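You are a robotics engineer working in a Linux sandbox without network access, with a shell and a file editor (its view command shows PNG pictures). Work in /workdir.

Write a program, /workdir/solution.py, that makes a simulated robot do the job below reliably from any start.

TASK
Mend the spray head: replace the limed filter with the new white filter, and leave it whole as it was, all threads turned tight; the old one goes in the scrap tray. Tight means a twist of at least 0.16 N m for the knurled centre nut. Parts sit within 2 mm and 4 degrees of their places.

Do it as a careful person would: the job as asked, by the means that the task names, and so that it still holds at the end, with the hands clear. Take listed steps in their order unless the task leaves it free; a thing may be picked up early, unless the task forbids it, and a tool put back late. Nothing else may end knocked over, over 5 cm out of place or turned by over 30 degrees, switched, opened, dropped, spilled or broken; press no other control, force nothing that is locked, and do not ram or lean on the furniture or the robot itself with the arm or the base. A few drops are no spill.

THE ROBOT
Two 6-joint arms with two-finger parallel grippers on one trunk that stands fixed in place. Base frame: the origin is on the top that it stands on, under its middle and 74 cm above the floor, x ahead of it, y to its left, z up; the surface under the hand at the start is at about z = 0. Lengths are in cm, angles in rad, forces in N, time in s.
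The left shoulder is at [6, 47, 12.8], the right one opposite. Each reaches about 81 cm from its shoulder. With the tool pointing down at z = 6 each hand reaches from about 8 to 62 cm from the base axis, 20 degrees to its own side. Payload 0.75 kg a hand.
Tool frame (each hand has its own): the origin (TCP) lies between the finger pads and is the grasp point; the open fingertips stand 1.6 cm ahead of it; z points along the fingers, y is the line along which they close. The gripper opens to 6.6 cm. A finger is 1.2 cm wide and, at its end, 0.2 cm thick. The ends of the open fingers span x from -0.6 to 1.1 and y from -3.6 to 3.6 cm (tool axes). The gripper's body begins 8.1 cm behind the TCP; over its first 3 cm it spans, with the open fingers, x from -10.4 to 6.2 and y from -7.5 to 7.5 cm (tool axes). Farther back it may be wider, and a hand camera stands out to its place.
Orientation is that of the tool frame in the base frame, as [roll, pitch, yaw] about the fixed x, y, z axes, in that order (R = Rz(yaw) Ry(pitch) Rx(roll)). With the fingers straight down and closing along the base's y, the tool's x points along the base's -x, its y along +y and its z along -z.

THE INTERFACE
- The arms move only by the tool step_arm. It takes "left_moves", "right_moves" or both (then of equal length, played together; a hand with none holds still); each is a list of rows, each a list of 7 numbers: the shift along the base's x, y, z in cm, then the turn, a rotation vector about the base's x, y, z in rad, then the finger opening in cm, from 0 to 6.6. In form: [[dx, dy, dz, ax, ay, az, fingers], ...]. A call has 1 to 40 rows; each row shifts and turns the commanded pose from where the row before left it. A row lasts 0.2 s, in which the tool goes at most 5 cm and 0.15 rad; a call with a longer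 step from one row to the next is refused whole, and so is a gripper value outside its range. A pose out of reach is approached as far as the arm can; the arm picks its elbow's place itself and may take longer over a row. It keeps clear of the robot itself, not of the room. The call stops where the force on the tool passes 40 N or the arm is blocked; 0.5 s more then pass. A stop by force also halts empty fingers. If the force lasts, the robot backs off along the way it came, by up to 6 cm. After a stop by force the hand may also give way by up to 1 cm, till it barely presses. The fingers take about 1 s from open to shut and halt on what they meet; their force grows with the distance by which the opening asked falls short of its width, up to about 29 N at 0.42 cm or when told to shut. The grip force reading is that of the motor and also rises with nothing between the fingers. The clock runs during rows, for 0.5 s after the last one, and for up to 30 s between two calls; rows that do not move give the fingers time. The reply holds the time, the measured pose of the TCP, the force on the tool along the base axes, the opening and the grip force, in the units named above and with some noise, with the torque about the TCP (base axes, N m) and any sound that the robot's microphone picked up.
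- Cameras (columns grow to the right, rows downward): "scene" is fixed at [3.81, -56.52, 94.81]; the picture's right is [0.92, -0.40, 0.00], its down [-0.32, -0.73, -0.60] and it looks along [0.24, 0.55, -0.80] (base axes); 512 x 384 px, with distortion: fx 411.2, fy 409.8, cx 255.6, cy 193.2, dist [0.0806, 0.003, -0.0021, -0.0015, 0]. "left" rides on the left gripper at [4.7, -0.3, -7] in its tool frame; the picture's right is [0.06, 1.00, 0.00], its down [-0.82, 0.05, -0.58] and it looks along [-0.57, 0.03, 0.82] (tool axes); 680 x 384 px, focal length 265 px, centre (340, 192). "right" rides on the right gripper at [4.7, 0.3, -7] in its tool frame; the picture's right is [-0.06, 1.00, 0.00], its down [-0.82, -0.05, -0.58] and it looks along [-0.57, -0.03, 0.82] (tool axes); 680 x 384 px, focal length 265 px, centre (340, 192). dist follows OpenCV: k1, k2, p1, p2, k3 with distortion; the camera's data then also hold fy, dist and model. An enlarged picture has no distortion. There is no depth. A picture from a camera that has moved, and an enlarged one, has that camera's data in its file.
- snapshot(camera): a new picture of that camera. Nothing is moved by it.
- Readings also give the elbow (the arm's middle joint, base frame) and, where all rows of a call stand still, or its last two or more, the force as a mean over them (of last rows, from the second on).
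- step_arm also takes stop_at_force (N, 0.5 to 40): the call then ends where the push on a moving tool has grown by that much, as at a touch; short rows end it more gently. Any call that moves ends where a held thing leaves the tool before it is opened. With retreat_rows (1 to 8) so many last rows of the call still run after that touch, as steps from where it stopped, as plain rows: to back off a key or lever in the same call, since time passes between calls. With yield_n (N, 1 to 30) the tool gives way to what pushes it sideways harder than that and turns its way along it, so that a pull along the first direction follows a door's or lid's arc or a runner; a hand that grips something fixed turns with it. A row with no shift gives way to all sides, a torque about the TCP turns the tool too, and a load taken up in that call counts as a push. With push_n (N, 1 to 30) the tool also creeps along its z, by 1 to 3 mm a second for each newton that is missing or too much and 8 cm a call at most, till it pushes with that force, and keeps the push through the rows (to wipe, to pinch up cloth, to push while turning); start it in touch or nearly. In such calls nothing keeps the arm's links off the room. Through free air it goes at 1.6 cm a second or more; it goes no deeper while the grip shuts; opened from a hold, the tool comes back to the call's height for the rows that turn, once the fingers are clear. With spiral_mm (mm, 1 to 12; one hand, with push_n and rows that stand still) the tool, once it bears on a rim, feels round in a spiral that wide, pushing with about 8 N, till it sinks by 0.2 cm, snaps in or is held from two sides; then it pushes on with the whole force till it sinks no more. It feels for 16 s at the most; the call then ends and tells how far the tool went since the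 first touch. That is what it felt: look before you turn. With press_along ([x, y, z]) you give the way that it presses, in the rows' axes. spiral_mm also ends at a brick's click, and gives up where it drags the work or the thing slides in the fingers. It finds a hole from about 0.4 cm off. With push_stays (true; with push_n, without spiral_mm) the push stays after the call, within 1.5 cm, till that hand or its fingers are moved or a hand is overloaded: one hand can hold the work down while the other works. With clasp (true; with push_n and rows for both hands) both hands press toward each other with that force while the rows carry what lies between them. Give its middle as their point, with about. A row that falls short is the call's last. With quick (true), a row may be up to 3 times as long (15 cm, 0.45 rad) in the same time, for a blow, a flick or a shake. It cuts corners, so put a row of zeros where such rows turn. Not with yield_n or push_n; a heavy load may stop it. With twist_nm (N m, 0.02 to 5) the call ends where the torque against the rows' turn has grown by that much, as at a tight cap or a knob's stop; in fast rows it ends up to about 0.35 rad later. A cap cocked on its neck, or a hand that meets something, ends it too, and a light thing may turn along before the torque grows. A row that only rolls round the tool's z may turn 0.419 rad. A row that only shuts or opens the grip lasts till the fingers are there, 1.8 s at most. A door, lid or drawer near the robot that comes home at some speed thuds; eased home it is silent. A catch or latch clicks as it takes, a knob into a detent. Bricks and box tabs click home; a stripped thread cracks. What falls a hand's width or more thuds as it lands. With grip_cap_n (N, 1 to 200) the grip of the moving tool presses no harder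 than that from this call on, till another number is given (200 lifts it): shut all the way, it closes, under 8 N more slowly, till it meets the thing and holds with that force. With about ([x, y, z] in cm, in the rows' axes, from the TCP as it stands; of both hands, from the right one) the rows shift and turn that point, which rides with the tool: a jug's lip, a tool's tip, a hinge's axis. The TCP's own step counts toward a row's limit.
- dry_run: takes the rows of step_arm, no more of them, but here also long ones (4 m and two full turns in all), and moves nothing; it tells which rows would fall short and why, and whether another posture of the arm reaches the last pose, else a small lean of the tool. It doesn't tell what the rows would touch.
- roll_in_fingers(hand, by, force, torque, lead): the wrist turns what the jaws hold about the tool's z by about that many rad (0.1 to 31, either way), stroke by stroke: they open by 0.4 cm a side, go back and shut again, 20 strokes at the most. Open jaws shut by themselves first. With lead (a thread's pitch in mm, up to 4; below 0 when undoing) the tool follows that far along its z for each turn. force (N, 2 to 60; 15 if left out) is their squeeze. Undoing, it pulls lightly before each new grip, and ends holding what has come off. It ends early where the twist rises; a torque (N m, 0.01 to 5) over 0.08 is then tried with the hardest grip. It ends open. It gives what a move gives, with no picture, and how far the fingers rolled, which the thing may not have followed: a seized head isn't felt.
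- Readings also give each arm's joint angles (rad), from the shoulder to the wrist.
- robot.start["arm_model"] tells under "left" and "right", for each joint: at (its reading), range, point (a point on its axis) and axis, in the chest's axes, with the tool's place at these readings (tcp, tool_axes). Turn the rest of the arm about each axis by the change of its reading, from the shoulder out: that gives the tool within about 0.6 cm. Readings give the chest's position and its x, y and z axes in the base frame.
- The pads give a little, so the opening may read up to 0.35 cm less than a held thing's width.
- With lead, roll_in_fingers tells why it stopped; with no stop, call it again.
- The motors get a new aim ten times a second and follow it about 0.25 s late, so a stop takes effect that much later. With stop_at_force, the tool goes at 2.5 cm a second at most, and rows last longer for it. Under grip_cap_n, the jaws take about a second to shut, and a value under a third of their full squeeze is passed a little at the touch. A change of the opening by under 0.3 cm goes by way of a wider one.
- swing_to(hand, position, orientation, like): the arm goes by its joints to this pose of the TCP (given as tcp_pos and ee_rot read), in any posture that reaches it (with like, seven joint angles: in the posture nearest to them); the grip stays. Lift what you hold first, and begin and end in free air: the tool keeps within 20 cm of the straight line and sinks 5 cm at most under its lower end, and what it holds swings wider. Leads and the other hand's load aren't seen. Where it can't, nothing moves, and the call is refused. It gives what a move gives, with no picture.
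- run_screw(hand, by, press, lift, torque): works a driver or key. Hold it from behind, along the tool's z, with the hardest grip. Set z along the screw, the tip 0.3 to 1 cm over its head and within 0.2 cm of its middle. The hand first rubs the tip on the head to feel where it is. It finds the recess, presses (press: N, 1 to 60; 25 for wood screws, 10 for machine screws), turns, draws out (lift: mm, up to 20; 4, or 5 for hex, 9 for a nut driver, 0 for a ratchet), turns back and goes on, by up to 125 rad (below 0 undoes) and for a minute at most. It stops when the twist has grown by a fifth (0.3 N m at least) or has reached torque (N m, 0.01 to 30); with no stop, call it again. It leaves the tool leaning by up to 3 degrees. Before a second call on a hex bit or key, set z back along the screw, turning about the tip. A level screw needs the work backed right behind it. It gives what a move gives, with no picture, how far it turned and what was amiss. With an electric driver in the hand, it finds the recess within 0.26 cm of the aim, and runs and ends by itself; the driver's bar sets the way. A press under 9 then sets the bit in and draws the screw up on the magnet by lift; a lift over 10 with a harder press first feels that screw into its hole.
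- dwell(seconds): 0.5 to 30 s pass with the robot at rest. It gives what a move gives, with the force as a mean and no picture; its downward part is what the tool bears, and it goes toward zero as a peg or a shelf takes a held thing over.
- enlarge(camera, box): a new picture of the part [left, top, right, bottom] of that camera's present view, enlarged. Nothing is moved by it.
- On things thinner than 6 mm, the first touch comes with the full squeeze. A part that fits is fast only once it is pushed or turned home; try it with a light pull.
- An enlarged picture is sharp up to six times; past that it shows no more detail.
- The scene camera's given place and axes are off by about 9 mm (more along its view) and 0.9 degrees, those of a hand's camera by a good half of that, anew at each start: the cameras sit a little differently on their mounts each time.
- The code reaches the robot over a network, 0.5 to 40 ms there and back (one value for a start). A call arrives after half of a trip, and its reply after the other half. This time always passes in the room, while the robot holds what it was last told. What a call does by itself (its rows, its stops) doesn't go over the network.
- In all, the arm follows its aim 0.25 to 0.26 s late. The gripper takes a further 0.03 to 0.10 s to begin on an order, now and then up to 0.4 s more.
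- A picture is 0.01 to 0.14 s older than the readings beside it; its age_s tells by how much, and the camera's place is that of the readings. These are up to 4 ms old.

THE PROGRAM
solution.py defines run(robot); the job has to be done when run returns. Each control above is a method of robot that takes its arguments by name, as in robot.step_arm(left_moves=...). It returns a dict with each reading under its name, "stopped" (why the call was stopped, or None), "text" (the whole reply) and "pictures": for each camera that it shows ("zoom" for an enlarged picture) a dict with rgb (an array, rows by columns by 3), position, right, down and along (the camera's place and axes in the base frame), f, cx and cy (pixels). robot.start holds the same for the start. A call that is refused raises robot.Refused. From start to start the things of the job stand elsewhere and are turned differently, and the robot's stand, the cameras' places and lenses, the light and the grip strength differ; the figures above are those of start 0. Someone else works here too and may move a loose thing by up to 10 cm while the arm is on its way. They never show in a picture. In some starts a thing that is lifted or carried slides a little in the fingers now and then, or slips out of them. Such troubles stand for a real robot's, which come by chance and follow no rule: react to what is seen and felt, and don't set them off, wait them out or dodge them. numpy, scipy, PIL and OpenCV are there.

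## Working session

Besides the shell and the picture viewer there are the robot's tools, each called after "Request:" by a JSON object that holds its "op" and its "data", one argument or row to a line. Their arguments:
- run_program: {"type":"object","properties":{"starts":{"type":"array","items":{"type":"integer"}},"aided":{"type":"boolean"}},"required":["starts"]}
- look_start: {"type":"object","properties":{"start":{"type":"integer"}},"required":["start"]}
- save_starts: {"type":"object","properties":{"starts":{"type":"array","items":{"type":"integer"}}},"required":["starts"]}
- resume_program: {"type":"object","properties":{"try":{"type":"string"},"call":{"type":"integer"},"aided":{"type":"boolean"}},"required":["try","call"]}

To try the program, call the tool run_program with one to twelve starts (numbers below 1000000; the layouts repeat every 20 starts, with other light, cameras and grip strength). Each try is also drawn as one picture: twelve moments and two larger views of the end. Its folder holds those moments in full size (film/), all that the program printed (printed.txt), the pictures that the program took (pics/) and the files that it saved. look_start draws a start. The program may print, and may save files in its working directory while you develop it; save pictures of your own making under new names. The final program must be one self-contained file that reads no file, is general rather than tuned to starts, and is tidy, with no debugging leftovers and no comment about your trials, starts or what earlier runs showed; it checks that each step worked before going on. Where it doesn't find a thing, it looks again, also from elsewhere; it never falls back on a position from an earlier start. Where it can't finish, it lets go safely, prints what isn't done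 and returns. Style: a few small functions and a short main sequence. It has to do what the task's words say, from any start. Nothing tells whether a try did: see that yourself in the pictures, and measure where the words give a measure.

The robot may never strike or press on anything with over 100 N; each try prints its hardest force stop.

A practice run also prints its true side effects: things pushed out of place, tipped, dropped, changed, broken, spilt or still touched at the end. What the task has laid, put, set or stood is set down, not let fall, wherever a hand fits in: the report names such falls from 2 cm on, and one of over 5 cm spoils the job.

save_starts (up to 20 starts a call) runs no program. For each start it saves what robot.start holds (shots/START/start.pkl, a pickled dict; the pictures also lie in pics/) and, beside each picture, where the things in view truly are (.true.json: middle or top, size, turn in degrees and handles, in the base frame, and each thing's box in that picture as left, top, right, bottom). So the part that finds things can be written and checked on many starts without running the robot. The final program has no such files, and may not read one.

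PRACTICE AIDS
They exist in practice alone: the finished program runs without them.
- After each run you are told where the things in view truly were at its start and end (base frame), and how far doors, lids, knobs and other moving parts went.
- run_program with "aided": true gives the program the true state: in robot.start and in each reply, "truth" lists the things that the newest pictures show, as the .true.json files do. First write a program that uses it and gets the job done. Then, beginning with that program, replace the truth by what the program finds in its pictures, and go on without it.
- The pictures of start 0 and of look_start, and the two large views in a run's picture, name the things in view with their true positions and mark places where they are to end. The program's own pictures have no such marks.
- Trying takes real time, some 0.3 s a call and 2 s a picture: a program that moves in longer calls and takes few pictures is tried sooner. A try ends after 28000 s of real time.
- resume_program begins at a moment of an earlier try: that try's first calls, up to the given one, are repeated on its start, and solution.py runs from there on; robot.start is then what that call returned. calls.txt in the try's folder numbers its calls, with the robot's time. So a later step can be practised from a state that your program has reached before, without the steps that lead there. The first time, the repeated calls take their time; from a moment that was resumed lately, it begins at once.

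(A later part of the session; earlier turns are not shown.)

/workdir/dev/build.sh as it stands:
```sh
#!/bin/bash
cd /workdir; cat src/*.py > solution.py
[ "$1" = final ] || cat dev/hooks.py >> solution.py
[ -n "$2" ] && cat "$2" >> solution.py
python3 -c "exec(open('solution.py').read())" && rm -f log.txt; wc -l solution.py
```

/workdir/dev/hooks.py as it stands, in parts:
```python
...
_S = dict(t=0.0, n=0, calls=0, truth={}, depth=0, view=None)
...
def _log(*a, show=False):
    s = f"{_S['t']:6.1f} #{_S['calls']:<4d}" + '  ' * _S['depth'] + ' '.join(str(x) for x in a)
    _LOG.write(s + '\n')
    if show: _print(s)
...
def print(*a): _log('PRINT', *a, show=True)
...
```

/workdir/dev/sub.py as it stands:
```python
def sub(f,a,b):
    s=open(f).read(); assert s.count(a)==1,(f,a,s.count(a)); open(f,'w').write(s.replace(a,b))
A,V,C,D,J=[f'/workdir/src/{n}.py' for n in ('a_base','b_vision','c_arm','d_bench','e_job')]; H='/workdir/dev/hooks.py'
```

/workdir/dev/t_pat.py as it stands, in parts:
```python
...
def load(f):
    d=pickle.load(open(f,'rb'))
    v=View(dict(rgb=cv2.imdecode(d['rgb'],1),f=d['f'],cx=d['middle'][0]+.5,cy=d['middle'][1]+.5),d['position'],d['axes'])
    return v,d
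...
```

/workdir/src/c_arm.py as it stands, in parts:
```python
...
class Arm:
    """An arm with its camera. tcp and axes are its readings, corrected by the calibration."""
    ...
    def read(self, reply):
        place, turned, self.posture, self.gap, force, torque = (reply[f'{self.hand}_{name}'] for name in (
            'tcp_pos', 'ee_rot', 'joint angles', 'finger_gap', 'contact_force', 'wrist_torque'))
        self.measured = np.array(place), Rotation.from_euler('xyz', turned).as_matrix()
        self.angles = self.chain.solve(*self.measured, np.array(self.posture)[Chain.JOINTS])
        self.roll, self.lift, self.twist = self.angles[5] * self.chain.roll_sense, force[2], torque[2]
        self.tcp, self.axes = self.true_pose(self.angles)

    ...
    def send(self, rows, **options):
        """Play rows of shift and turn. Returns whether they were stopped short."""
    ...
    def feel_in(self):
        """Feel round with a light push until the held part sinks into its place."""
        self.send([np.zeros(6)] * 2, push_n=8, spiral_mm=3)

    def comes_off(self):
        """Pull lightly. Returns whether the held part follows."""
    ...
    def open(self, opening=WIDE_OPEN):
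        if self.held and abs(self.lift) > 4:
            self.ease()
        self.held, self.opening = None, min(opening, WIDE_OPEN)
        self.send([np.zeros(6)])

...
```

```bash
cd /workdir; f=$(find runs/051_start257 -name log.txt); grep -n "> fit new" $f; awk '/> fit new/{p=1} /> fit shell/{p=0} p' $f | cut -c1-240; sed -n 195,256p runs/050_start257/calls.txt | tr '\n' ';'
```

```text
213: 212.9 #171 > fit new filter
 212.9 #171 > fit new filter
 212.9 #171   > pick right new filter
 217.2 #172     move left [27.99 47.03 27.  ]  err [-0.5  -0.21 -0.21] rot [ 0.1  0.1 -0.1] Fz -4.1 gap 6.57
 217.2 #172       best_yaw right new filter [38.92 -7.17  2.75] 4.859999999999999 (1.2000000000000002, 1.3129572955224376)
 217.2 #172     plan_grip right new filter (1.2000000000000002, 4.859999999999999, 2.75)
 220.8 #173     move right [38.92 -7.17 18.5 ]  err [-0.08 -0.06 -0.07] rot [-0.  -0.3 -0.5] Fz -2.1 gap 6.59
 220.8 #174     face v028_new_filter [37.17 -6.1   2.76] share 1.0 lean [ 2.2 -2.5] off guess [-1.76  1.07  0.26] err [-1.03  0.6   0.21] tilt 0 cpu 0.6
 220.8 #174     > calibrate right new filter 2.5
 220.8 #174         best_yaw right new filter [37.17 -6.1   3.01] 4.859999999999999 (-0.6000000000000001, 2.4978194658673605)
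 220.8 #174       plan_grip right new filter (-0.6000000000000001, 4.859999999999999, 2.75)
 224.7 #175       move right [37.17 -6.1  24.  ]  err [ 0.14  0.06 -0.33] rot [-0.4  0.3  0.4] Fz -4.4 gap 6.59
 224.7 #176       face v029_new_filter [36.96 -6.54  2.66] share 1.0 lean [ 1.6 -0.3] off guess [-0.21 -0.44 -0.1 ] err [-1.24  0.16  0.11] tilt 0 cpu 0.5
 227.3 #177       move right [36.96 -6.54 20.  ]  err [-0.09  0.05 -0.01] rot [-0.1  0.3 -0.2] Fz 3.4 gap 6.59
 227.3 #178       face v030_new_filter [37.02 -6.42  2.7 ] share 1.0 lean [ 3.3 -1.5] off guess [0.06 0.13 0.05] err [-1.18  0.28  0.15] tilt 0 cpu 0.5
 231.4 #179       move right [37.02 -6.42 20.  ]  err [0.09 0.19 0.04] rot [ 0.4 -0.4  0.4] Fz -1.8 gap 6.59
 231.4 #180       face v031_new_filter [36.8  -6.61  2.7 ] share 1.0 lean [ 1.9 -1.6] off guess [-0.22 -0.19 -0.01] err [-1.4   0.09  0.15] tilt 0 cpu 0.4
 234.0 #181       move right [36.8  -6.61 12.  ]  err [-0.06 -0.02 -0.19] rot [-0.   0.1 -0.4] Fz 0.5 gap 6.59
 234.0 #182       face v032_new_filter [37.44 -6.95  2.52] share 0.88 lean [ 1.7 -1.2] off guess [ 0.64 -0.34 -0.17] err [-0.76 -0.25 -0.03] tilt 0 cpu 0.3
 234.0 #182       calibrate right [37.97 -7.28  0.  ] n 4 offsets [ 1.67  0.19  0.15 -4.43 -0.16 -2.06] rise -0.01 lens [ 4.41  0.12 -6.81]
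 234.0 #182       best_yaw right new filter [37.97 -7.28  2.75] 4.859999999999999 (-0.4, 1.943455773718043)
 234.0 #182     plan_grip right new filter (-0.4, 4.859999999999999, 2.75)
 235.5 #183     move right [37.97 -7.28 18.5 ]  err [ 0.07 -0.13 -0.14] rot [-0.3 -0.1 -0.1] Fz -2.1 gap 6.59
 236.9 #184     move right [38.22 -7.38 11.  ] 2.5  err [ 0.02 -0.01  0.08] rot [0.1 0.2 0.2] Fz 1.5 gap 4.92
 236.9 #185     face v033_new_filter [38.03 -7.23  2.39] share 0.99 lean [0.2 1. ] off guess [ 0.06  0.05 -0.11] err [-0.17 -0.53 -0.16] tilt 0 cpu 0.4
 238.4 #186     move right [38.28 -7.33  5.39] 2.5  err [ 0.01 -0.06 -0.02] rot [ 0.1  0.2 -0.1] Fz 2.5 gap 4.92
 238.4 #187     face v034_new_filter [38.07 -7.19  2.35] share 0.89 lean [-0.5  0.9] off guess [ 0.04  0.03 -0.04] err [-0.13 -0.49 -0.2 ] tilt 0 cpu 0.4
 239.7 #188     move right [38.32 -7.3   4.35] 2.5  err [ 0.05 -0.08 -0.01] rot [ 0.   0.1 -0.1] Fz 3.2 gap 4.92
 240.6 #189       move right [38.32 -7.3   3.79] 0.4  err [ 0.06  0.03 -0.01] rot [ 0.  -0.3  0. ] Fz 1.6 gap 4.92
 241.5 #190       move right [38.32 -7.3   3.23] 0.4  err [-0.19  0.12 -0.08] rot [-0.1  0.2 -0.1] Fz 1.4 gap 4.92
 242.5 #191       move right [38.32 -7.3   2.6 ] 0.4  err [0.05 0.05 0.02] rot [-0.  -0.1  0.1] Fz 2.4 gap 4.92
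 242.5 #191     lower right [38.32 -7.3   2.6 ] -> False tcp [38.37 -7.25  2.62] tilt [ 0.1 -0. ] Fz 2.4 Tz -0.01 gap 4.92 q6 1.32
 244.5 #193     grip right new filter -> None tcp [38.34 -7.23  2.6 ] tilt [0. 0.] Fz 0.7 Tz 0.03 gap 3.17 q6 1.32
 244.5 #193     way_out new filter [0. 0. 0.]
 246.1 #194     move right [38.34 -7.23  4.6 ] 0.7  err [-0.    0.   -0.04] rot [-0. -0. -0.] Fz -3.5 gap 3.17
 247.8 #195     move right [38.34 -7.23 18.5 ] 2.5  err [-0.04 -0.05  0.54] rot [ 0.6 -0.4 -0. ] Fz -2.7 gap 3.17
 248.6 #196   free_spot new filter [13. -5.  0.]
 248.6 #196   > set_down right [13. -5.  0.]
 248.6 #196     best_yaw right new filter [13.   -5.    2.75] 4.26 (0.5, 2.4470751694679924)
 250.8 #197     move right [15.87 -6.1  18.5 ]  err [ 0.02  0.1  -0.28] rot [-0.4  0.2 -0.4] Fz 1.7 gap 3.17
 251.7 #198     move right [13.  -5.  18.5]  err [ 0.01 -0.    0.02] rot [-0.2 -0.   0.4] Fz -2.2 gap 3.17
 251.7 #199       TRUTH white filter [38.2, -6.7, 1.3] -> [12.8, -4.6, 17.2] tilt 0 yaw -121.0
 251.7 #199       face v035_new_filter [ 0.22 -0.02  0.28] share 0.85 lean [ 0.1 -0.7] off guess [-0.05 -0.02 -0.17] err [-12.58   4.58 -18.17] tilt 0 cpu 0.6
 251.7 #199     upright right 0.5 new filter tilt [0. 0.] foot in tool [ 0.28 -0.12  2.61] bias [-0.    0.12 -0.17] foot [12.83 -5.24 15.91] Fz -2.2
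 253.7 #200     move right [13.19 -4.76  9.61] 2.5  err [ 0.04  0.01 -0.01] rot [-0.1 -0.1 -0.1] Fz 2.3 gap 3.17
 254.9 #201     move right [13.19 -4.76  4.21] 2.5  err [0.07 0.05 0.14] rot [0.2 0.1 0.2] Fz 1.3 gap 3.17
 255.8 #202       move right [13.19 -4.76  3.8 ] 0.4  err [ 0.01  0.04 -0.05] rot [ 0.  -0.3 -0.2] Fz 1.8 gap 3.17
 256.8 #203       move right [13.19 -4.76  3.21] 0.4  err [-0.01 -0.04  0.01] rot [ 0.1 -0.  -0.2] Fz 2.3 gap 3.17
 257.7 #204       move right [13.19 -4.76  2.66] 0.4  err [-0.04 -0.03 -0.02] rot [ 0.1 -0.  -0.1] Fz 1.2 gap 3.17
 258.6 #205       move right [13.19 -4.76  2.09] 0.4  err [0.02 0.02 0.46] rot [ 0.3  0.1 -0.1] Fz 14.0 gap 3.17
 258.6 #205     lower right [13.19 -4.76  1.11] -> True tcp [13.2  -4.74  2.55] tilt [-0.1  0.3] Fz 14.0 Tz -0.01 gap 3.17 q6 0.94
 260.5 #207     open right 4.26 -> None tcp [13.19 -4.71  2.57] tilt [-0.1  0.4] Fz 0.0 Tz 0.01 gap 4.29 q6 0.94
 262.0 #208     move right [13.19 -4.71  4.57] 0.7  err [-0.03  0.03 -0.18] rot [0.1 0.  0. ] Fz -3.8 gap 4.29
 263.8 #209     move right [13.19 -4.71 18.5 ] 2.5  err [-0.07 -0.05 -0.08] rot [-0.2  0.  -0.1] Fz -2.6 gap 4.29
 264.6 #210   > pick left new filter
 265.5 #211     move right [15.97 -5.82 18.5 ]  err [-0.11 -0.01 -0.19] rot [-0.2  0.   0.1] Fz 1.3 gap 4.29
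 269.1 #212     move right [ 27.99 -46.97  27.  ]  err [-0.58  0.05  0.18] rot [ 0.1 -0.3  0.4] Fz -3.1 gap 4.29
 269.1 #212       best_yaw left new filter [13.02 -4.98  2.75] 4.859999999999999 (0.5, 2.465461034654008)
 269.1 #212     plan_grip left new filter (0.5, 4.859999999999999, 2.75)
 273.7 #213     move left [15.88 -6.07 18.5 ]  err [ 0.2  -0.01 -0.25] rot [-0.2  0.  -0.4] Fz -3.9 gap 6.57
 274.7 #214     move left [13.02 -4.98 18.5 ]  err [ 0.2  -0.1  -0.17] rot [ 0.2  0.1 -0. ] Fz 3.9 gap 6.57
 274.7 #215     TRUTH white filter [12.8, -4.6, 17.2] -> [12.9, -4.2, 1.3] tilt 0 yaw -121.0
 274.7 #215     face v036_new_filter [13.63 -4.58  2.53] share 0.89 lean [0.5 0.8] off guess [0.61 0.4  0.03] err [ 0.73 -0.38 -0.02] tilt 0 cpu 0.5
 274.7 #215       best_yaw left new filter [13.63 -4.58  2.78] 4.859999999999999 (0.5, 1.8820252716488453)
 274.7 #215     plan_grip left new filter (0.5, 4.859999999999999, 2.75)
 276.0 #216     move left [13.63 -4.58 18.5 ]  err [-0.01  0.   -0.04] rot [-0.1  0.1  0.1] Fz 3.5 gap 6.57
 277.1 #217     move left [13.87 -4.45 11.  ] 2.5  err [-0.03 -0.13  0.43] rot [-0.3 -0.5  0.2] Fz 0.7 gap 4.88
 277.1 #218     face v037_new_filter [13.62 -4.42  2.41] share 0.96 lean [0.1 0.7] off guess [-0.01  0.16 -0.12] err [ 0.72 -0.22 -0.14] tilt 0 cpu 0.4
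 278.9 #219     move left [13.85 -4.29  5.41] 2.5  err [ 0.01 -0.08 -0.02] rot [ 0.1  0.3 -0.3] Fz 2.8 gap 4.88
 278.9 #220     face v038_new_filter [13.6  -4.34  2.31] share 0.94 lean [-0.7  0.2] off guess [-0.01  0.07 -0.1 ] err [ 0.7  -0.14 -0.24] tilt 0 cpu 0.4
 280.1 #221     move left [13.84 -4.21  4.31] 2.5  err [-0.05 -0.07 -0.08] rot [ 0.1  0.3 -0.4] Fz 2.1 gap 4.88
 281.0 #222       move left [13.84 -4.21  3.67] 0.4  err [-0.02  0.05 -0.22] rot [-0.2 -0.1  0.2] Fz 2.2 gap 4.88
 282.0 #223       move left [13.84 -4.21  2.9 ] 0.4  err [-0.02  0.05  0.04] rot [ 0.1 -0.1  0.2] Fz 1.9 gap 4.88
 282.9 #224       move left [13.84 -4.21  2.56] 0.4  err [-0.01 -0.   -0.02] rot [-0.  -0.1  0.1] Fz 1.9 gap 4.88
 282.9 #224     lower left [13.84 -4.21  2.56] -> False tcp [13.83 -4.22  2.54] tilt [ 0.1 -0. ] Fz 1.9 Tz 0.02 gap 4.88 q6 1.89
 285.2 #226     grip left new filter -> None tcp [13.86 -4.12  2.55] tilt [0.2 0.3] Fz -0.1 Tz 0.03 gap 3.17 q6 1.89
 285.2 #226     way_out new filter [0. 0. 0.]
 286.7 #227     move left [13.86 -4.12  4.55] 0.7  err [-0.02  0.02 -0.17] rot [0.2 0.  0. ] Fz -2.4 gap 3.17
 288.5 #228     move left [13.86 -4.12 18.5 ] 2.5  err [-0.06  0.13  0.19] rot [-0.2 -0.   0.1] Fz -3.8 gap 3.17
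 290.0 #230   move left [16.33 -4.74 18.5 ]  err [-0.09  0.07 -0.07] rot [ 0.2 -0.2  0.3] Fz -4.7 gap 3.17
 292.4 #231   move left [31.33 13.98 18.5 ]  err [-0.05 -0.12  0.13] rot [-0.1  0.1  0.4] Fz 1.7 gap 3.17
 292.4 #231   > slide_on left 7.8
 292.4 #232       TRUTH white filter [12.9, -4.2, 1.3] -> [30.5, 13.9, 17.4] tilt 1 yaw -150.0
 292.4 #232       face v039_new_filter [0.25 0.02 0.21] share 0.86 lean [ 2.9 -0.3] off guess [-0.02  0.02 -0.24] err [-30.25 -13.88 -18.44] tilt 1 cpu 0.5
 292.4 #232     upright left 0.007273748575552992 new filter tilt [0. 0.] foot in tool [ 0.25 -0.09  2.54] bias [-0.    0.12 -0.17] foot [31.03 13.77 16.09] Fz 1.7
 293.9 #233     move left [31.58 14.08 17.04] 2.5  err [0.14 0.09 0.07] rot [-0.1 -0.1 -0.5] Fz 1.5 gap 3.17
 294.7 #234     move left [31.58 14.08 17.04] 2.5  err [ 0.1   0.08 -0.08] rot [-0.   0.  -0.1] Fz 3.0 gap 3.17
 295.4 #235     move left [31.58 14.08 16.14] 2.5  err [-0.01 -0.03  0.08] rot [-0.1 -0.1  0. ] Fz 1.8 gap 3.17
 296.3 #236       move left [31.58 14.08 15.67] 0.4  err [ 0.01 -0.05 -0.05] rot [-0.  -0.1 -0. ] Fz 2.1 gap 3.17
 297.3 #237       move left [31.58 14.08 15.07] 0.4  err [-0.09 -0.03  0.06] rot [-0.  -0.2  0.1] Fz 3.0 gap 3.17
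 298.2 #238       move left [31.58 14.08 14.58] 0.4  err [-0.04 -0.03 -0.04] rot [0.3 0.2 0.2] Fz 3.9 gap 3.17
 299.1 #239       move left [31.58 14.08 13.99] 0.4  err [ 0.07 -0.01 -0.26] rot [ 0.   0.1 -0.2] Fz 2.8 gap 3.17
 300.1 #240       move left [31.58 14.08 13.18] 0.4  err [-0.03 -0.01  0.1 ] rot [-0.1  0.   0.1] Fz 1.5 gap 3.17
 301.0 #241       move left [31.58 14.08 12.73] 0.4  err [-0.05 -0.05  0.09] rot [-0.1 -0.3 -0.1] Fz 3.3 gap 3.17
 301.9 #242       move left [31.58 14.08 12.27] 0.4  err [-0.06 -0.04  0.03] rot [ 0.2 -0.1 -0.1] Fz 3.4 gap 3.17
 302.9 #243       move left [31.58 14.08 11.75] 0.4  err [ 0.01 -0.01 -0.02] rot [-0.1  0.3 -0. ] Fz 1.7 gap 3.17
 303.8 #244       move left [31.58 14.08 11.18] 0.4  err [-0.05 -0.1  -0.05] rot [-0.1 -0.1  0. ] Fz 2.9 gap 3.17
 304.8 #245       move left [31.58 14.08 10.57] 0.4  err [-0.03  0.01  0.03] rot [-0.2 -0.2  0.1] Fz 3.7 gap 3.17
 305.7 #246       move left [31.58 14.08 10.06] 0.4  err [-0.02 -0.05  0.29] rot [-0.  -0.   0.1] Fz 13.3 gap 3.17
 305.7 #246     lower left [31.58 14.08  9.74] -> True tcp [31.56 14.03 10.35] tilt [ 0. -0.] Fz 13.3 Tz 0.06 gap 3.17 q6 0.89
 305.7 #247       TRUTH white filter [30.5, 13.9, 17.4] -> [30.8, 14.0, 9.1] tilt 1 yaw -150.0
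 305.7 #247       face v040_new_filter [0.3  0.02 0.22] share 0.85 lean [-0.2 -0.5] off guess [ 0.03  0.02 -0.23] err [-30.5  -13.98 -10.13] tilt 1 cpu 0.4
 305.7 #247     upright left 0.007273748575552992 new filter tilt [0. 0.] foot in tool [ 0.3  -0.09  2.55] bias [-0.    0.12 -0.17] foot [31.27 13.93  7.79] Fz 13.3
 308.0 #249   open left 4.46 -> None tcp [31.56 14.   10.36] tilt [ 0.  -0.1] Fz -1.8 Tz -0.01 gap 4.48 q6 0.89
 309.5 #250   move left [31.33 13.98 16.  ] 1.5  err [ 0.06  0.1  -0.13] rot [0.3 0.2 0.1] Fz -4.1 gap 4.48
 309.5 #251   face v041_new_filter [31.24 13.97 10.27] share 0.95 lean [1.1 0.1] off guess [-0.09 -0.01 -0.03] err [ 0.54 -0.03 -0.08] tilt 0 cpu 0.4
195 244.4 s step_arm;196 245.9 s step_arm;197 247.7 s step_arm;198 248.4 s swing_to;199 250.6 s step_arm;200 251.6 s step_arm;201 251.6 s enlarge;202 253.4 s step_arm;203 254.5 s step_arm;204 255.5 s step_arm;205 256.4 s step_arm;206 257.3 s step_arm;207 258.4 s step_arm;208 259.3 s step_arm;209 260.8 s step_arm;210 262.5 s step_arm;211 263.3 s swing_to;212 264.2 s step_arm;213 267.8 s step_arm;214 272.1 s step_arm;215 273.1 s step_arm;216 273.1 s enlarge;217 274.2 s step_arm;218 275.4 s step_arm;219 275.4 s enlarge;220 276.9 s step_arm;221 276.9 s enlarge;222 277.9 s step_arm;223 278.8 s step_arm;224 279.8 s step_arm;225 280.5 s step_arm;226 281.2 s step_arm;227 282.1 s step_arm;228 282.9 s step_arm;229 283.6 s step_arm;230 284.3 s step_arm;231 285.3 s step_arm;232 286.4 s step_arm;233 287.9 s step_arm;234 289.8 s step_arm;235 290.5 s swing_to;236 291.2 s step_arm;237 293.6 s step_arm;238 293.6 s enlarge;239 295.0 s step_arm;240 295.8 s step_arm;241 296.5 s step_arm;242 297.2 s step_arm;243 297.9 s step_arm;244 298.7 s step_arm;245 300.4 s step_arm;246 301.4 s step_arm;247 302.3 s step_arm;248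 303.2 s step_arm;249 304.1 s step_arm;250 304.2 s enlarge;251 323.6 s step_arm;252 323.6 s enlarge;253 325.2 s step_arm;254 326.9 s step_arm;255 328.0 s step_arm;256 328.8 s swing_to;
```

```bash
cd /workdir; cat dev/mont.py | head -30; python3 - <<'E'
import json,numpy as np
np.set_printoptions(precision=3,suppress=True)
for n in (250,253,255,273,286,289,296,312,314,316,319,321,331):
    j=json.load(open(f'runs/050_start257/pics/{n:03d}_zoom.json'))
    print(n,{k:(np.round(v,3).tolist() if not isinstance(v,str) else v) for k,v in j.items() if k in('position','along','right','f','time_s','age_s')})
print(j.keys())
E
grep -n enlarge runs/050_start257/calls.txt | sed -n 30,60p
```

```text
import sys,glob
from PIL import Image, ImageDraw
d=sys.argv[1]; cols=int(sys.argv[2]); names=sys.argv[3:]
ims=[Image.open(f'{d}/{n}.png' if not n.endswith('.png') else f'{d}/{n}').convert('RGB') for n in names]
w=max(i.width for i in ims); h=max(i.height for i in ims)
W=Image.new('RGB',(w*cols,h*((len(ims)+cols-1)//cols)))
for i,im in enumerate(ims):
    ImageDraw.Draw(im).text((3,3),names[i],fill=(255,255,0))
    W.paste(im,((i%cols)*w,(i//cols)*h))
W.save('/workdir/pics/m.png')
250 {'position': [8.17, -7.52, 24.63], 'right': [-0.497, 0.868, -0.002], 'along': [0.541, 0.308, -0.783], 'f': 666.0, 'age_s': 0.027}
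253 {'position': [9.18, -6.96, 18.22], 'right': [-0.479, 0.878, -0.019], 'along': [0.548, 0.282, -0.788], 'f': 839.5, 'age_s': 0.024}
255 {'position': [9.15, -6.85, 11.92], 'right': [-0.47, 0.883, -0.014], 'along': [0.549, 0.28, -0.788], 'f': 670.6, 'age_s': 0.026}
273 {'position': [26.16, 13.67, 25.25], 'right': [-0.003, 0.999, 0.037], 'along': [0.606, 0.032, -0.795], 'f': 606.7, 'age_s': 0.03}
286 {'position': [26.72, 13.78, 20.51], 'right': [0.002, 0.999, 0.037], 'along': [0.608, 0.028, -0.793], 'f': 606.7, 'age_s': 0.043}
289 {'position': [26.67, 13.84, 17.0], 'right': [0.024, 0.999, 0.036], 'along': [0.607, 0.014, -0.794], 'f': 606.7, 'age_s': 0.02}
296 {'position': [7.13, 10.79, 24.87], 'right': [-0.478, 0.878, -0.004], 'along': [0.545, 0.293, -0.786], 'f': 606.7, 'age_s': 0.039}
312 {'position': [6.53, 12.83, 25.3], 'right': [-0.005, 1.0, 0.014], 'along': [0.615, 0.014, -0.788], 'f': 265.4, 'age_s': 0.032}
314 {'position': [6.56, 12.67, 25.21], 'right': [0.008, 1.0, 0.017], 'along': [0.618, 0.008, -0.786], 'f': 675.0, 'age_s': 0.037}
316 {'position': [7.22, 10.2, 25.2], 'right': [-0.472, 0.882, -0.021], 'along': [0.555, 0.278, -0.784], 'f': 684.1, 'age_s': 0.028}
319 {'position': [7.38, 10.55, 18.09], 'right': [-0.47, 0.882, -0.014], 'along': [0.546, 0.278, -0.79], 'f': 835.4, 'age_s': 0.018}
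321 {'position': [7.37, 10.68, 12.32], 'right': [-0.461, 0.888, -0.013], 'along': [0.548, 0.273, -0.79], 'f': 681.1, 'age_s': 0.026}
331 {'position': [6.6, 12.64, 25.29], 'right': [0.001, 1.0, 0.012], 'along': [0.616, 0.009, -0.788], 'f': 265.4, 'age_s': 0.031}
dict_keys(['position', 'right', 'down', 'along', 'f', 'cx', 'cy', 'age_s'])
181:181 228.9 s enlarge
187:187 237.0 s enlarge
189:189 238.5 s enlarge
201:201 251.6 s enlarge
216:216 273.1 s enlarge
219:219 275.4 s enlarge
221:221 276.9 s enlarge
238:238 293.6 s enlarge
250:250 304.2 s enlarge
252:252 323.6 s enlarge
259:259 332.0 s enlarge
274:274 347.4 s enlarge
276:276 348.8 s enlarge
278:278 350.4 s enlarge
281:281 352.9 s enlarge
283:283 354.4 s enlarge
292:292 363.3 s enlarge
295:295 366.1 s enlarge
299:299 369.1 s enlarge
302:302 371.5 s enlarge
304:304 372.8 s enlarge
317:317 385.9 s enlarge
335:335 402.0 s enlarge
339:339 405.6 s enlarge
344:344 410.3 s enlarge
347:347 412.7 s enlarge
349:349 414.1 s enlarge
362:362 427.7 s enlarge
380:380 443.0 s enlarge
384:384 447.0 s enlarge
389:389 451.8 s enlarge
```

```bash
cd /workdir; cat > solution.py <<'E'
def run(robot):
    print('stopped:', robot.start.get('stopped'))
    print(robot.start['text'])
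E
```

```text
(no output)
```

Request:
{"op": "resume_program", "data": {
  "try": "050_start257",
  "call": 251
}}

```text
start 257: the program ran to its end; ended at 308 s after 0 calls; force stops 0; side effects: spray filter is still touched; picture: runs/052_start257/film.png
truly, at the start (base frame, cm): white filter middle [38.2, -6.7, 1.3], turned -173.0 degrees; chrome shell middle [30.8, 14.0, 9.3], turned -90.0 degrees; spray rose middle [30.8, 14.0, 11.1], turned -90.0 degrees; knurled centre nut middle [30.8, 14.0, 12.5], turned -90.0 degrees; scrap tray top [21.3, 3.0, 0.4], turned 105.0 degrees; leaflet middle [52.1, 17.6, 13.3], turned -92.0 degrees; scrap tray middle [21.3, 3.0, 1.5], turned 105.0 degrees
truly, at the end (base frame, cm): white filter middle [30.9, 14.0, 9.1], turned 126.0 degrees; chrome shell middle [33.9, 29.4, 1.5], turned -90.0 degrees; spray rose middle [23.2, 26.5, 0.7], turned -90.0 degrees; knurled centre nut middle [18.3, 19.0, 0.7], turned -66.0 degrees; limed filter middle [20.8, 2.9, 1.7], turned -90.0 degrees; scrap tray top [21.3, 3.0, 0.4], turned 105.0 degrees; scrap tray middle [21.3, 3.0, 1.5], turned 105.0 degrees; leaflet middle [52.1, 17.6, 13.3], turned -92.0 degrees
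stopped: stopped in row 2 (left hand): it sank and bears again, or is held from two sides; the commanded pose is now the measured one
time_s: 308.1
left_tcp_pos: [31.64, 14.02, 10.38]
left_ee_rot: [3.107, 0.04, 3.07]
left_contact_force: [-0.4, 1.9, -0.4]
left_mean force: [-1.47, -1.44, 5.79]
left_wrist_torque: [-0.13, -0.16, -0.01]
left_finger_gap: 3.18
left_gripper_force: 33.1
left_joint angles: [0.934, 0.26, 0.0, 1.649, -0.056, 1.234, 0.881]
left_elbow: [13.93, 35.94, 40.28]
right_tcp_pos: [27.46, -46.13, 27.45]
right_ee_rot: [3.07, 0.014, 3.096]
right_contact_force: [-0.1, 0.4, -1.4]
right_mean force: [-0.43, 0.2, -0.2]
right_wrist_torque: [-0.01, -0.11, -0.02]
right_finger_gap: 4.25
right_gripper_force: 0.1
right_joint angles: [-0.026, -0.475, 0.0, 1.873, 0.072, 1.73, 0.03]
right_elbow: [-2.63, -46.81, 41.94]
left joints allow a turn about the tool's z of: [3.84, -2.094]
the left tool went since the first touch: [-0.01, 0.03, -3.49]
chest position: [-0.01, 0.03, 12.8]
chest axes: [[1.0, 0.0, 0.0], [0.0, 1.0, 0.0], [0.0, 0.0, 1.0]]
stopped in row 2 (left hand): it sank and bears again, or is held from two sides; the commanded pose is now the measured one
```

Request:
{"op": "resume_program", "data": {
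  "try": "050_start257",
  "call": 253
}}

```text
start 257: the program ran to its end; ended at 309 s after 0 calls; force stops 0; side effects: spray filter is still touched; picture: runs/053_start257/film.png
truly, at the start (base frame, cm): white filter middle [38.2, -6.7, 1.3], turned -173.0 degrees; chrome shell middle [30.8, 14.0, 9.3], turned -90.0 degrees; spray rose middle [30.8, 14.0, 11.1], turned -90.0 degrees; knurled centre nut middle [30.8, 14.0, 12.5], turned -90.0 degrees; scrap tray top [21.3, 3.0, 0.4], turned 105.0 degrees; leaflet middle [52.1, 17.6, 13.3], turned -92.0 degrees; scrap tray middle [21.3, 3.0, 1.5], turned 105.0 degrees
truly, at the end (base frame, cm): white filter middle [30.9, 14.0, 9.1], turned 126.0 degrees; chrome shell middle [33.9, 29.4, 1.5], turned -90.0 degrees; spray rose middle [23.2, 26.5, 0.7], turned -90.0 degrees; limed filter middle [20.8, 2.9, 1.7], turned -90.0 degrees; scrap tray top [21.3, 3.0, 0.4], turned 105.0 degrees; scrap tray middle [21.3, 3.0, 1.5], turned 105.0 degrees; leaflet middle [52.1, 17.6, 13.3], turned -92.0 degrees
stopped: None
time_s: 309.4
left_tcp_pos: [31.79, 13.99, 9.8]
left_ee_rot: [3.133, 0.066, 3.051]
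left_contact_force: [-4.5, 10.9, 23.2]
left_wrist_torque: [0.55, 0.37, -0.09]
left_finger_gap: 3.19
left_gripper_force: 32.5
left_joint angles: [0.934, 0.246, 0.0, 1.689, -0.058, 1.169, 0.864]
left_elbow: [13.81, 36.58, 40.44]
right_tcp_pos: [27.46, -46.16, 27.46]
right_ee_rot: [3.07, 0.014, 3.096]
right_contact_force: [-0.5, 0.6, -0.8]
right_wrist_torque: [0.0, -0.1, -0.03]
right_finger_gap: 4.3
right_gripper_force: 0.1
right_joint angles: [-0.026, -0.475, 0.0, 1.873, 0.072, 1.73, 0.03]
right_elbow: [-2.53, -46.81, 42.31]
left joints allow a turn about the tool's z of: [3.84, -2.094]
chest position: [-0.01, 0.03, 12.8]
chest axes: [[1.0, 0.0, 0.0002], [0.0, 1.0, 0.0001], [-0.0002, -0.0001, 1.0]]
```

Request:
{"op": "resume_program", "data": {
  "try": "050_start257",
  "call": 249
}}

```text
start 257: the program ran to its end; ended at 304 s after 0 calls; force stops 0; side effects: spray filter is still touched; picture: runs/054_start257/film.png
truly, at the start (base frame, cm): white filter middle [38.2, -6.7, 1.3], turned -173.0 degrees; chrome shell middle [30.8, 14.0, 9.3], turned -90.0 degrees; spray rose middle [30.8, 14.0, 11.1], turned -90.0 degrees; knurled centre nut middle [30.8, 14.0, 12.5], turned -90.0 degrees; scrap tray top [21.3, 3.0, 0.4], turned 105.0 degrees; leaflet middle [52.1, 17.6, 13.3], turned -92.0 degrees; scrap tray middle [21.3, 3.0, 1.5], turned 105.0 degrees
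truly, at the end (base frame, cm): white filter middle [30.9, 14.0, 12.6], turned 125.0 degrees; chrome shell middle [33.9, 29.4, 1.5], turned -90.0 degrees; spray rose middle [23.2, 26.5, 0.7], turned -90.0 degrees; knurled centre nut middle [18.3, 19.0, 0.7], turned -66.0 degrees; limed filter middle [20.8, 2.9, 1.7], turned -90.0 degrees; scrap tray top [21.3, 3.0, 0.4], turned 105.0 degrees; scrap tray middle [21.3, 3.0, 1.5], turned 105.0 degrees; leaflet middle [52.1, 17.6, 13.3], turned -92.0 degrees
stopped: None
time_s: 303.7
left_tcp_pos: [31.7, 13.99, 13.9]
left_ee_rot: [3.103, 0.038, 3.075]
left_contact_force: [-0.2, -0.4, 12.1]
left_wrist_torque: [0.26, 0.26, 0.04]
left_finger_gap: 3.15
left_gripper_force: 32.7
left_joint angles: [0.934, 0.232, 0.0, 1.566, -0.054, 1.349, 0.88]
left_elbow: [13.51, 36.88, 40.64]
right_tcp_pos: [27.46, -46.16, 27.45]
right_ee_rot: [3.07, 0.014, 3.096]
right_contact_force: [-0.6, 0.5, -0.1]
right_wrist_torque: [0.0, 0.0, -0.02]
right_finger_gap: 4.3
right_gripper_force: 0.1
right_joint angles: [-0.026, -0.475, 0.0, 1.873, 0.072, 1.73, 0.03]
right_elbow: [-2.53, -46.81, 42.31]
left joints allow a turn about the tool's z of: [3.84, -2.094]
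chest position: [-0.01, 0.03, 12.8]
chest axes: [[1.0, 0.0, 0.0001], [0.0, 1.0, 0.0], [-0.0001, 0.0, 1.0]]
```

```bash
cd /workdir; cp solution_final_050.py solution.py
```

```text
(no output)
```

```bash
cd /workdir; cat > solution.py <<'E'
import numpy as np
def run(robot):
    def show(tag, r):
        print(tag, r['time_s'], r['left_tcp_pos'], r['left_contact_force'], 'STOPPED:', r['stopped'])
        print('    ', [l for l in r['text'].splitlines() if not l.startswith(('left_', 'right_', 'chest', 'time'))])
    def go(rows, **k):
        return robot.step_arm(left_moves=[[*r, 0, 0, 0, 0] for r in rows], **k)
    show('start', robot.start)
    show('up', go([[0, 0, 0.6]] * 6))
    show('aside', go([[0, 0.55, 0]] * 2))
    show('feel', go([[0, 0, 0]] * 2, push_n=8, spiral_mm=3))
    show('still', go([[0, 0, 0]] * 2))
    show('up 1', go([[0, 0, 0.5]] * 2))
    show('up 1', go([[0, 0, 0.5]] * 2))
    show('up 1', go([[0, 0, 0.5]] * 2))
E
```

```text
(no output)
```

Request:
{"op": "resume_program", "data": {
  "try": "050_start257",
  "call": 249
}}

```text
start 257: the program ran to its end; ended at 328 s after 7 calls; force stops 0; side effects: spray filter is still touched; picture: runs/055_start257/film.png
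truly, at the start (base frame, cm): white filter middle [38.2, -6.7, 1.3], turned -173.0 degrees; chrome shell middle [30.8, 14.0, 9.3], turned -90.0 degrees; spray rose middle [30.8, 14.0, 11.1], turned -90.0 degrees; knurled centre nut middle [30.8, 14.0, 12.5], turned -90.0 degrees; scrap tray top [21.3, 3.0, 0.4], turned 105.0 degrees; leaflet middle [52.1, 17.6, 13.3], turned -92.0 degrees; scrap tray middle [21.3, 3.0, 1.5], turned 105.0 degrees
truly, at the end (base frame, cm): white filter middle [30.9, 15.0, 15.6], turned 125.0 degrees; chrome shell middle [33.9, 29.4, 1.5], turned -90.0 degrees; spray rose middle [23.2, 26.5, 0.7], turned -90.0 degrees; limed filter middle [20.8, 2.9, 1.7], turned -90.0 degrees; scrap tray top [21.3, 3.0, 0.4], turned 105.0 degrees; leaflet middle [52.1, 17.6, 13.3], turned -92.0 degrees; scrap tray middle [21.3, 3.0, 1.5], turned 105.0 degrees
start 303.7 [31.7, 13.99, 13.9] [-0.2, -0.4, 12.1] STOPPED: None
     ["left joints allow a turn about the tool's z of: [3.84, -2.094]"]
up 305.4 [31.7, 14.17, 15.84] [-2.5, 2.2, -2.8] STOPPED: None
     ["left joints allow a turn about the tool's z of: [3.84, -2.094]"]
aside 306.3 [31.8, 15.08, 15.87] [4.0, -6.1, 2.3] STOPPED: None
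     ["left joints allow a turn about the tool's z of: [3.84, -2.094]"]
feel 323.8 [31.82, 15.24, 15.59] [-4.1, 8.4, 13.1] STOPPED: None
     ["left joints allow a turn about the tool's z of: [3.84, -2.094]", 'the left tool went since the first touch: [-0.03, 0.1, -0.04]']
still 324.7 [31.82, 15.22, 15.59] [-2.3, 6.9, 13.0] STOPPED: None
     ["left joints allow a turn about the tool's z of: [3.84, -2.094]"]
up 1 325.7 [31.74, 15.06, 15.59] [-3.9, 5.6, -0.9] STOPPED: None
     ["left joints allow a turn about the tool's z of: [3.84, -2.094]"]
up 1 326.6 [31.72, 15.02, 16.26] [-3.5, 4.5, -3.2] STOPPED: None
     ["left joints allow a turn about the tool's z of: [3.84, -2.094]"]
up 1 327.5 [31.72, 15.05, 16.92] [-2.3, 4.4, -3.0] STOPPED: None
     ["left joints allow a turn about the tool's z of: [3.84, -2.094]"]
```

```bash
cd /workdir; cp solution_final_050.py solution.py; grep -h -A1 -B1 "feel_in" runs/0[34]*/log.txt runs/0[34]*/*/log.txt 2>/dev/null | cut -c1-220 | head -80
```

```text
 515.6 #431       STOPPED stopped in row 2 (left hand): it sank and bears again, or is held from two sides; the commanded pose is now the measured one
 515.6 #431     feel_in left -> None tcp [30.59 19.23 13.88] tilt [0.4 0.1] Fz 5.1 Tz 0.01 gap 2.52 q6 2.85
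 515.6 #432       TRUTH knurled centre nut [31.0, 18.9, 13.7] -> [30.8, 19.0, 13.2] tilt 0 yaw 38.0
--
 554.1 #398       STOPPED stopped in row 2 (left hand): it sank and bears again, or is held from two sides; the commanded pose is now the measured one
 554.1 #398     feel_in left -> None tcp [20.78 -0.73 10.02] tilt [-6.7 -1.2] Fz 3.6 Tz -0.06 gap 5.14 q6 1.19
 554.1 #399       TRUTH chrome shell [21.0, -1.1, 9.8] -> [20.8, -1.0, 9.3] tilt 0 yaw -74.0
--
 597.3 #436       STOPPED stopped in row 2 (left hand): it sank and bears again, or is held from two sides; the commanded pose is now the measured one
 597.3 #436     feel_in left -> None tcp [21.03 -0.8  12.4 ] tilt [0.  0.3] Fz 6.9 Tz -0.01 gap 5.39 q6 1.25
 597.3 #437       face v107_rose [0.26 0.01 0.7 ] share 0.87 lean [-0.6 -0.6] off guess [-0.01  0.01 -0.4 ] err [-20.54   1.11 -11.1 ] tilt 0 cpu 0.8
--
 447.9 #383       STOPPED stopped in row 2 (left hand): it sank and bears again, or is held from two sides; the commanded pose is now the measured one
 447.9 #383     feel_in left -> None tcp [21.17  8.78 13.21] tilt [ 0.6 -0.2] Fz 0.9 Tz -0.01 gap 2.54 q6 2.86
 447.9 #384       TRUTH knurled centre nut [21.0, 8.9, 13.7] -> [20.8, 8.9, 12.5] tilt 180 yaw 75.0
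--
 646.6 #509       STOPPED stopped in row 2 (left hand): it sank and bears again, or is held from two sides; the commanded pose is now the measured one
 646.6 #509     feel_in left -> None tcp [21.17  8.94 13.94] tilt [-0.7 -0.5] Fz 0.5 Tz -0.03 gap 2.51 q6 2.84
 646.6 #510       TRUTH knurled centre nut [20.9, 8.9, 13.7] -> [20.8, 9.0, 13.2] tilt 0 yaw 166.0
--
 450.5 #377     upright left 0.006108642605040836 rose tilt [0. 0.] foot in tool [ 0.16 -0.07  1.98] bias [-0.01  0.08 -0.08] foot [15.56 14.27 10.73] Fz 12.7
 467.7 #378     feel_in left -> None tcp [15.78 14.35 12.3 ] tilt [ 0.  -0.3] Fz 8.3 Tz -0.06 gap 5.37 q6 1.28
 467.7 #379       face v065_rose [0.19 0.01 0.62] share 0.89 lean [0.  0.1] off guess [-0.08  0.01 -0.48] err [-15.61 -13.99 -11.18] tilt 0 cpu 0.5
--
 714.5 #522     upright left 1.9392637389330316 nut tilt [0. 0.] foot in tool [ 0.2  -0.05  1.64] bias [-0.07  0.08 -0.19] foot [31.36 13.89 12.88] Fz 6.4
 732.2 #523     feel_in left -> None tcp [31.16 14.12 13.96] tilt [ 0.3 -0.1] Fz 12.5 Tz -0.03 gap 2.52 q6 2.86
 732.2 #524       face v097_nut [ 0.07 -0.02  0.29] share 0.92 lean [2.3 0.2] off guess [-0.2  -0.02 -0.46] err [-30.73 -14.02 -13.61] tilt 0 cpu 0.4
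--
 428.4 #365       STOPPED stopped in row 2 (left hand): it sank and bears again, or is held from two sides; the commanded pose is now the measured one
 428.4 #365     feel_in left -> None tcp [31.08 19.08 13.95] tilt [ 0.6 -0.1] Fz 3.4 Tz 0.0 gap 2.51 q6 2.84
 428.4 #366       TRUTH knurled centre nut [30.8, 18.8, 13.7] -> [30.8, 19.0, 13.2] tilt 0 yaw -76.0
--
 388.2 #302       STOPPED stopped in row 2 (left hand): it sank and bears again, or is held from two sides; the commanded pose is now the measured one
 388.2 #302     feel_in left -> None tcp [21.46  3.88 10.04] tilt [ 0.1 -0.7] Fz 4.1 Tz 0.02 gap 5.28 q6 1.23
 388.2 #303       face v055_shell [ 0.22  0.02 -0.55] share 0.82 lean [0.9 0.4] off guess [-0.05  0.02 -0.45] err None tilt None cpu 0.6
--
 473.1 #382       STOPPED stopped in row 2 (left hand): it sank and bears again, or is held from two sides; the commanded pose is now the measured one
 473.1 #382     feel_in left -> None tcp [21.    4.21 14.31] tilt [ 0.9 -2.1] Fz 3.0 Tz -0.06 gap 2.52 q6 2.83
 473.1 #383       face v068_nut [0.05 0.02 0.68] share 0.96 lean [-0.6  1.2] off guess [-0.22  0.02 -0.07] err None tilt None cpu 0.3
--
 234.7 #184       STOPPED stopped in row 2 (left hand): it sank and bears again, or is held from two sides; the commanded pose is now the measured one
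 234.7 #184     feel_in left -> None tcp [30.8  13.66 10.29] tilt [ 2.6 -0.2] Fz 1.3 Tz 0.0 gap 3.17 q6 0.98
 234.7 #185       face v033_new_filter [0.26 0.01 0.25] share 0.81 lean [ 1.3 -0.1] off guess [-0.01  0.01 -0.2 ] err None tilt None cpu 0.4
--
 516.6 #429       STOPPED stopped in row 2 (left hand): it sank and bears again, or is held from two sides; the commanded pose is now the measured one
 516.6 #429     feel_in left -> None tcp [15.39 15.04 13.45] tilt [-0.9  2.5] Fz 7.3 Tz -0.02 gap 2.52 q6 2.82
 516.6 #430       face v079_nut [-0.25  0.01  0.51] share 0.97 lean [4.1 0. ] off guess [-0.52  0.01 -0.24] err None tilt None cpu 0.3
--
 422.1 #336       STOPPED stopped in row 2 (left hand): it sank and bears again, or is held from two sides; the commanded pose is now the measured one
 422.1 #336     feel_in left -> None tcp [30.81  3.93 12.4 ] tilt [ 0.9 -1.5] Fz -1.5 Tz 0.01 gap 5.33 q6 1.05
 422.1 #337       face v059_rose [ 0.36 -0.    0.79] share 0.89 lean [0.7 0.7] off guess [ 0.09 -0.   -0.31] err None tilt None cpu 0.6
--
 342.4 #258       STOPPED stopped in row 2 (left hand): it sank and bears again, or is held from two sides; the commanded pose is now the measured one
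 342.4 #258     feel_in left -> None tcp [21.42  8.81 10.  ] tilt [-0.3 -1.7] Fz -0.3 Tz -0.05 gap 5.3 q6 1.19
 342.4 #259       face v047_shell [ 0.28 -0.01 -0.56] share 0.86 lean [-0.7  0.6] off guess [ 0.01 -0.01 -0.46] err None tilt None cpu 0.7
--
 400.9 #341       STOPPED stopped in row 2 (left hand): it sank and bears again, or is held from two sides; the commanded pose is now the measured one
 400.9 #341     feel_in left -> None tcp [21.49  3.91 12.44] tilt [0.1 0.1] Fz 2.3 Tz 0.01 gap 5.41 q6 1.22
 400.9 #342       face v054_rose [0.38 0.02 0.8 ] share 0.88 lean [0.1 0.1] off guess [ 0.11  0.02 -0.3 ] err None tilt None cpu 0.3
--
 446.8 #383       STOPPED stopped in row 2 (left hand): it sank and bears again, or is held from two sides; the commanded pose is now the measured one
 446.8 #383     feel_in left -> None tcp [20.99  4.28 14.06] tilt [ 0.7 -1.1] Fz 2.5 Tz -0.03 gap 2.53 q6 2.86
 446.8 #384       face v061_nut [0.12 0.02 0.41] share 0.92 lean [0.6 0.9] off guess [-0.15  0.02 -0.34] err None tilt None cpu 0.2
--
 493.5 #426     upright left 1.586252287218068 nut tilt [ 0.1 -8.1] foot in tool [-0.23 -0.06  2.32] bias [-0.07  0.08 -0.13] foot [15.74 12.91 12.8 ] Fz 11.0
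 510.9 #427     feel_in left -> None tcp [15.57 13.14 14.49] tilt [ 1.  -0.6] Fz 5.7 Tz -0.03 gap 2.48 q6 2.86
 510.9 #428       face v088_nut [-0.3  -0.02  0.63] share 0.97 lean [2.5 0.1] off guess [-0.57 -0.02 -0.12] err None tilt None cpu 0.4
--
 371.9 #299       STOPPED stopped in row 2 (left hand): it sank and bears again, or is held from two sides; the commanded pose is now the measured one
 371.9 #299     feel_in left -> None tcp [21.24 13.62  9.9 ] tilt [ 0.  -0.9] Fz 3.2 Tz 0.0 gap 5.27 q6 1.14
 371.9 #300       face v047_shell [ 0.14 -0.03 -0.63] share 0.89 lean [0.6 0.8] off guess [-0.13 -0.03 -0.53] err None tilt None cpu 0.6
--
 407.3 #332       STOPPED stopped in row 2 (left hand): it sank and bears again, or is held from two sides; the commanded pose is now the measured one
 407.3 #332     feel_in left -> None tcp [21.23 13.63 12.46] tilt [-0.  -0.2] Fz 3.9 Tz 0.02 gap 5.39 q6 1.15
 407.3 #333       face v054_rose [ 0.29 -0.01  0.86] share 0.89 lean [0.  0.2] off guess [ 0.02 -0.01 -0.24] err None tilt None cpu 0.6
--
 443.4 #366       STOPPED stopped in row 2 (left hand): it sank and bears again, or is held from two sides; the commanded pose is now the measured one
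 443.4 #366     feel_in left -> None tcp [20.81 13.54 14.37] tilt [ 0.5 -0.1] Fz 1.8 Tz -0.06 gap 2.5 q6 2.84
 443.4 #367       face v061_nut [-0.27 -0.    0.74] share 0.94 lean [1.3 1.1] off guess [-0.54 -0.   -0.01] err None tilt None cpu 0.2
--
```

```bash
cd /workdir; python3 - <<'E'
exec(open('dev/sub.py').read())
sub(C, """        self.send([np.zeros(6)] * 2, push_n=8, spiral_mm=3)
""", """        self.send([np.zeros(6)] * 2, push_n=8, spiral_mm=3)
        self.aim = self.measured  # the commanded pose has crept along, whether or not the call was stopped
""")
E
cat > dev/x_feel.py <<'E'

# force the first way in of each part to miss, so that the spiral is used
_settle = Arm.settle; _F = dict(done=set(), off=None); _rng = np.random.default_rng(int(_time.time()) % 1000)
_slide = slide_on
def slide_on(bench, arm, depth):
    head = bench.head
    if arm.held.name not in _F['done']:
        _F['done'].add(arm.held.name); a = _rng.uniform(0, 6.28)
        _F['off'] = np.array([np.cos(a), np.sin(a), 0]) * _rng.uniform(0.15, 0.3); _log('FORCED', arm.held.name, _F['off'], show=True)
    try: return _slide(bench, arm, depth)
    finally: _F['off'] = None
def settle(s, place, *a, **k): return _settle(s, place if _F['off'] is None else place + _F['off'], *a, **k)
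Arm.settle = settle
_lower = Arm.lower
def lower(s, place, *a, **k):
    r = _lower(s, place if _F['off'] is None else place + _F['off'], *a, **k); _F['off'] = None
    return r
Arm.lower = lower
_feel = Arm.feel_in
def feel_in(s):
    z, t = s.tcp[2], _S['t']; _feel(s); _log('FELT', s.held.name, 'sank', round(z - s.tcp[2], 2), 'in', round(_S['t'] - t, 1), 'Fz', s.lift, show=True)
Arm.feel_in = feel_in
E
dev/build.sh dev dev/x_feel.py
```

```text
1427 solution.py
```

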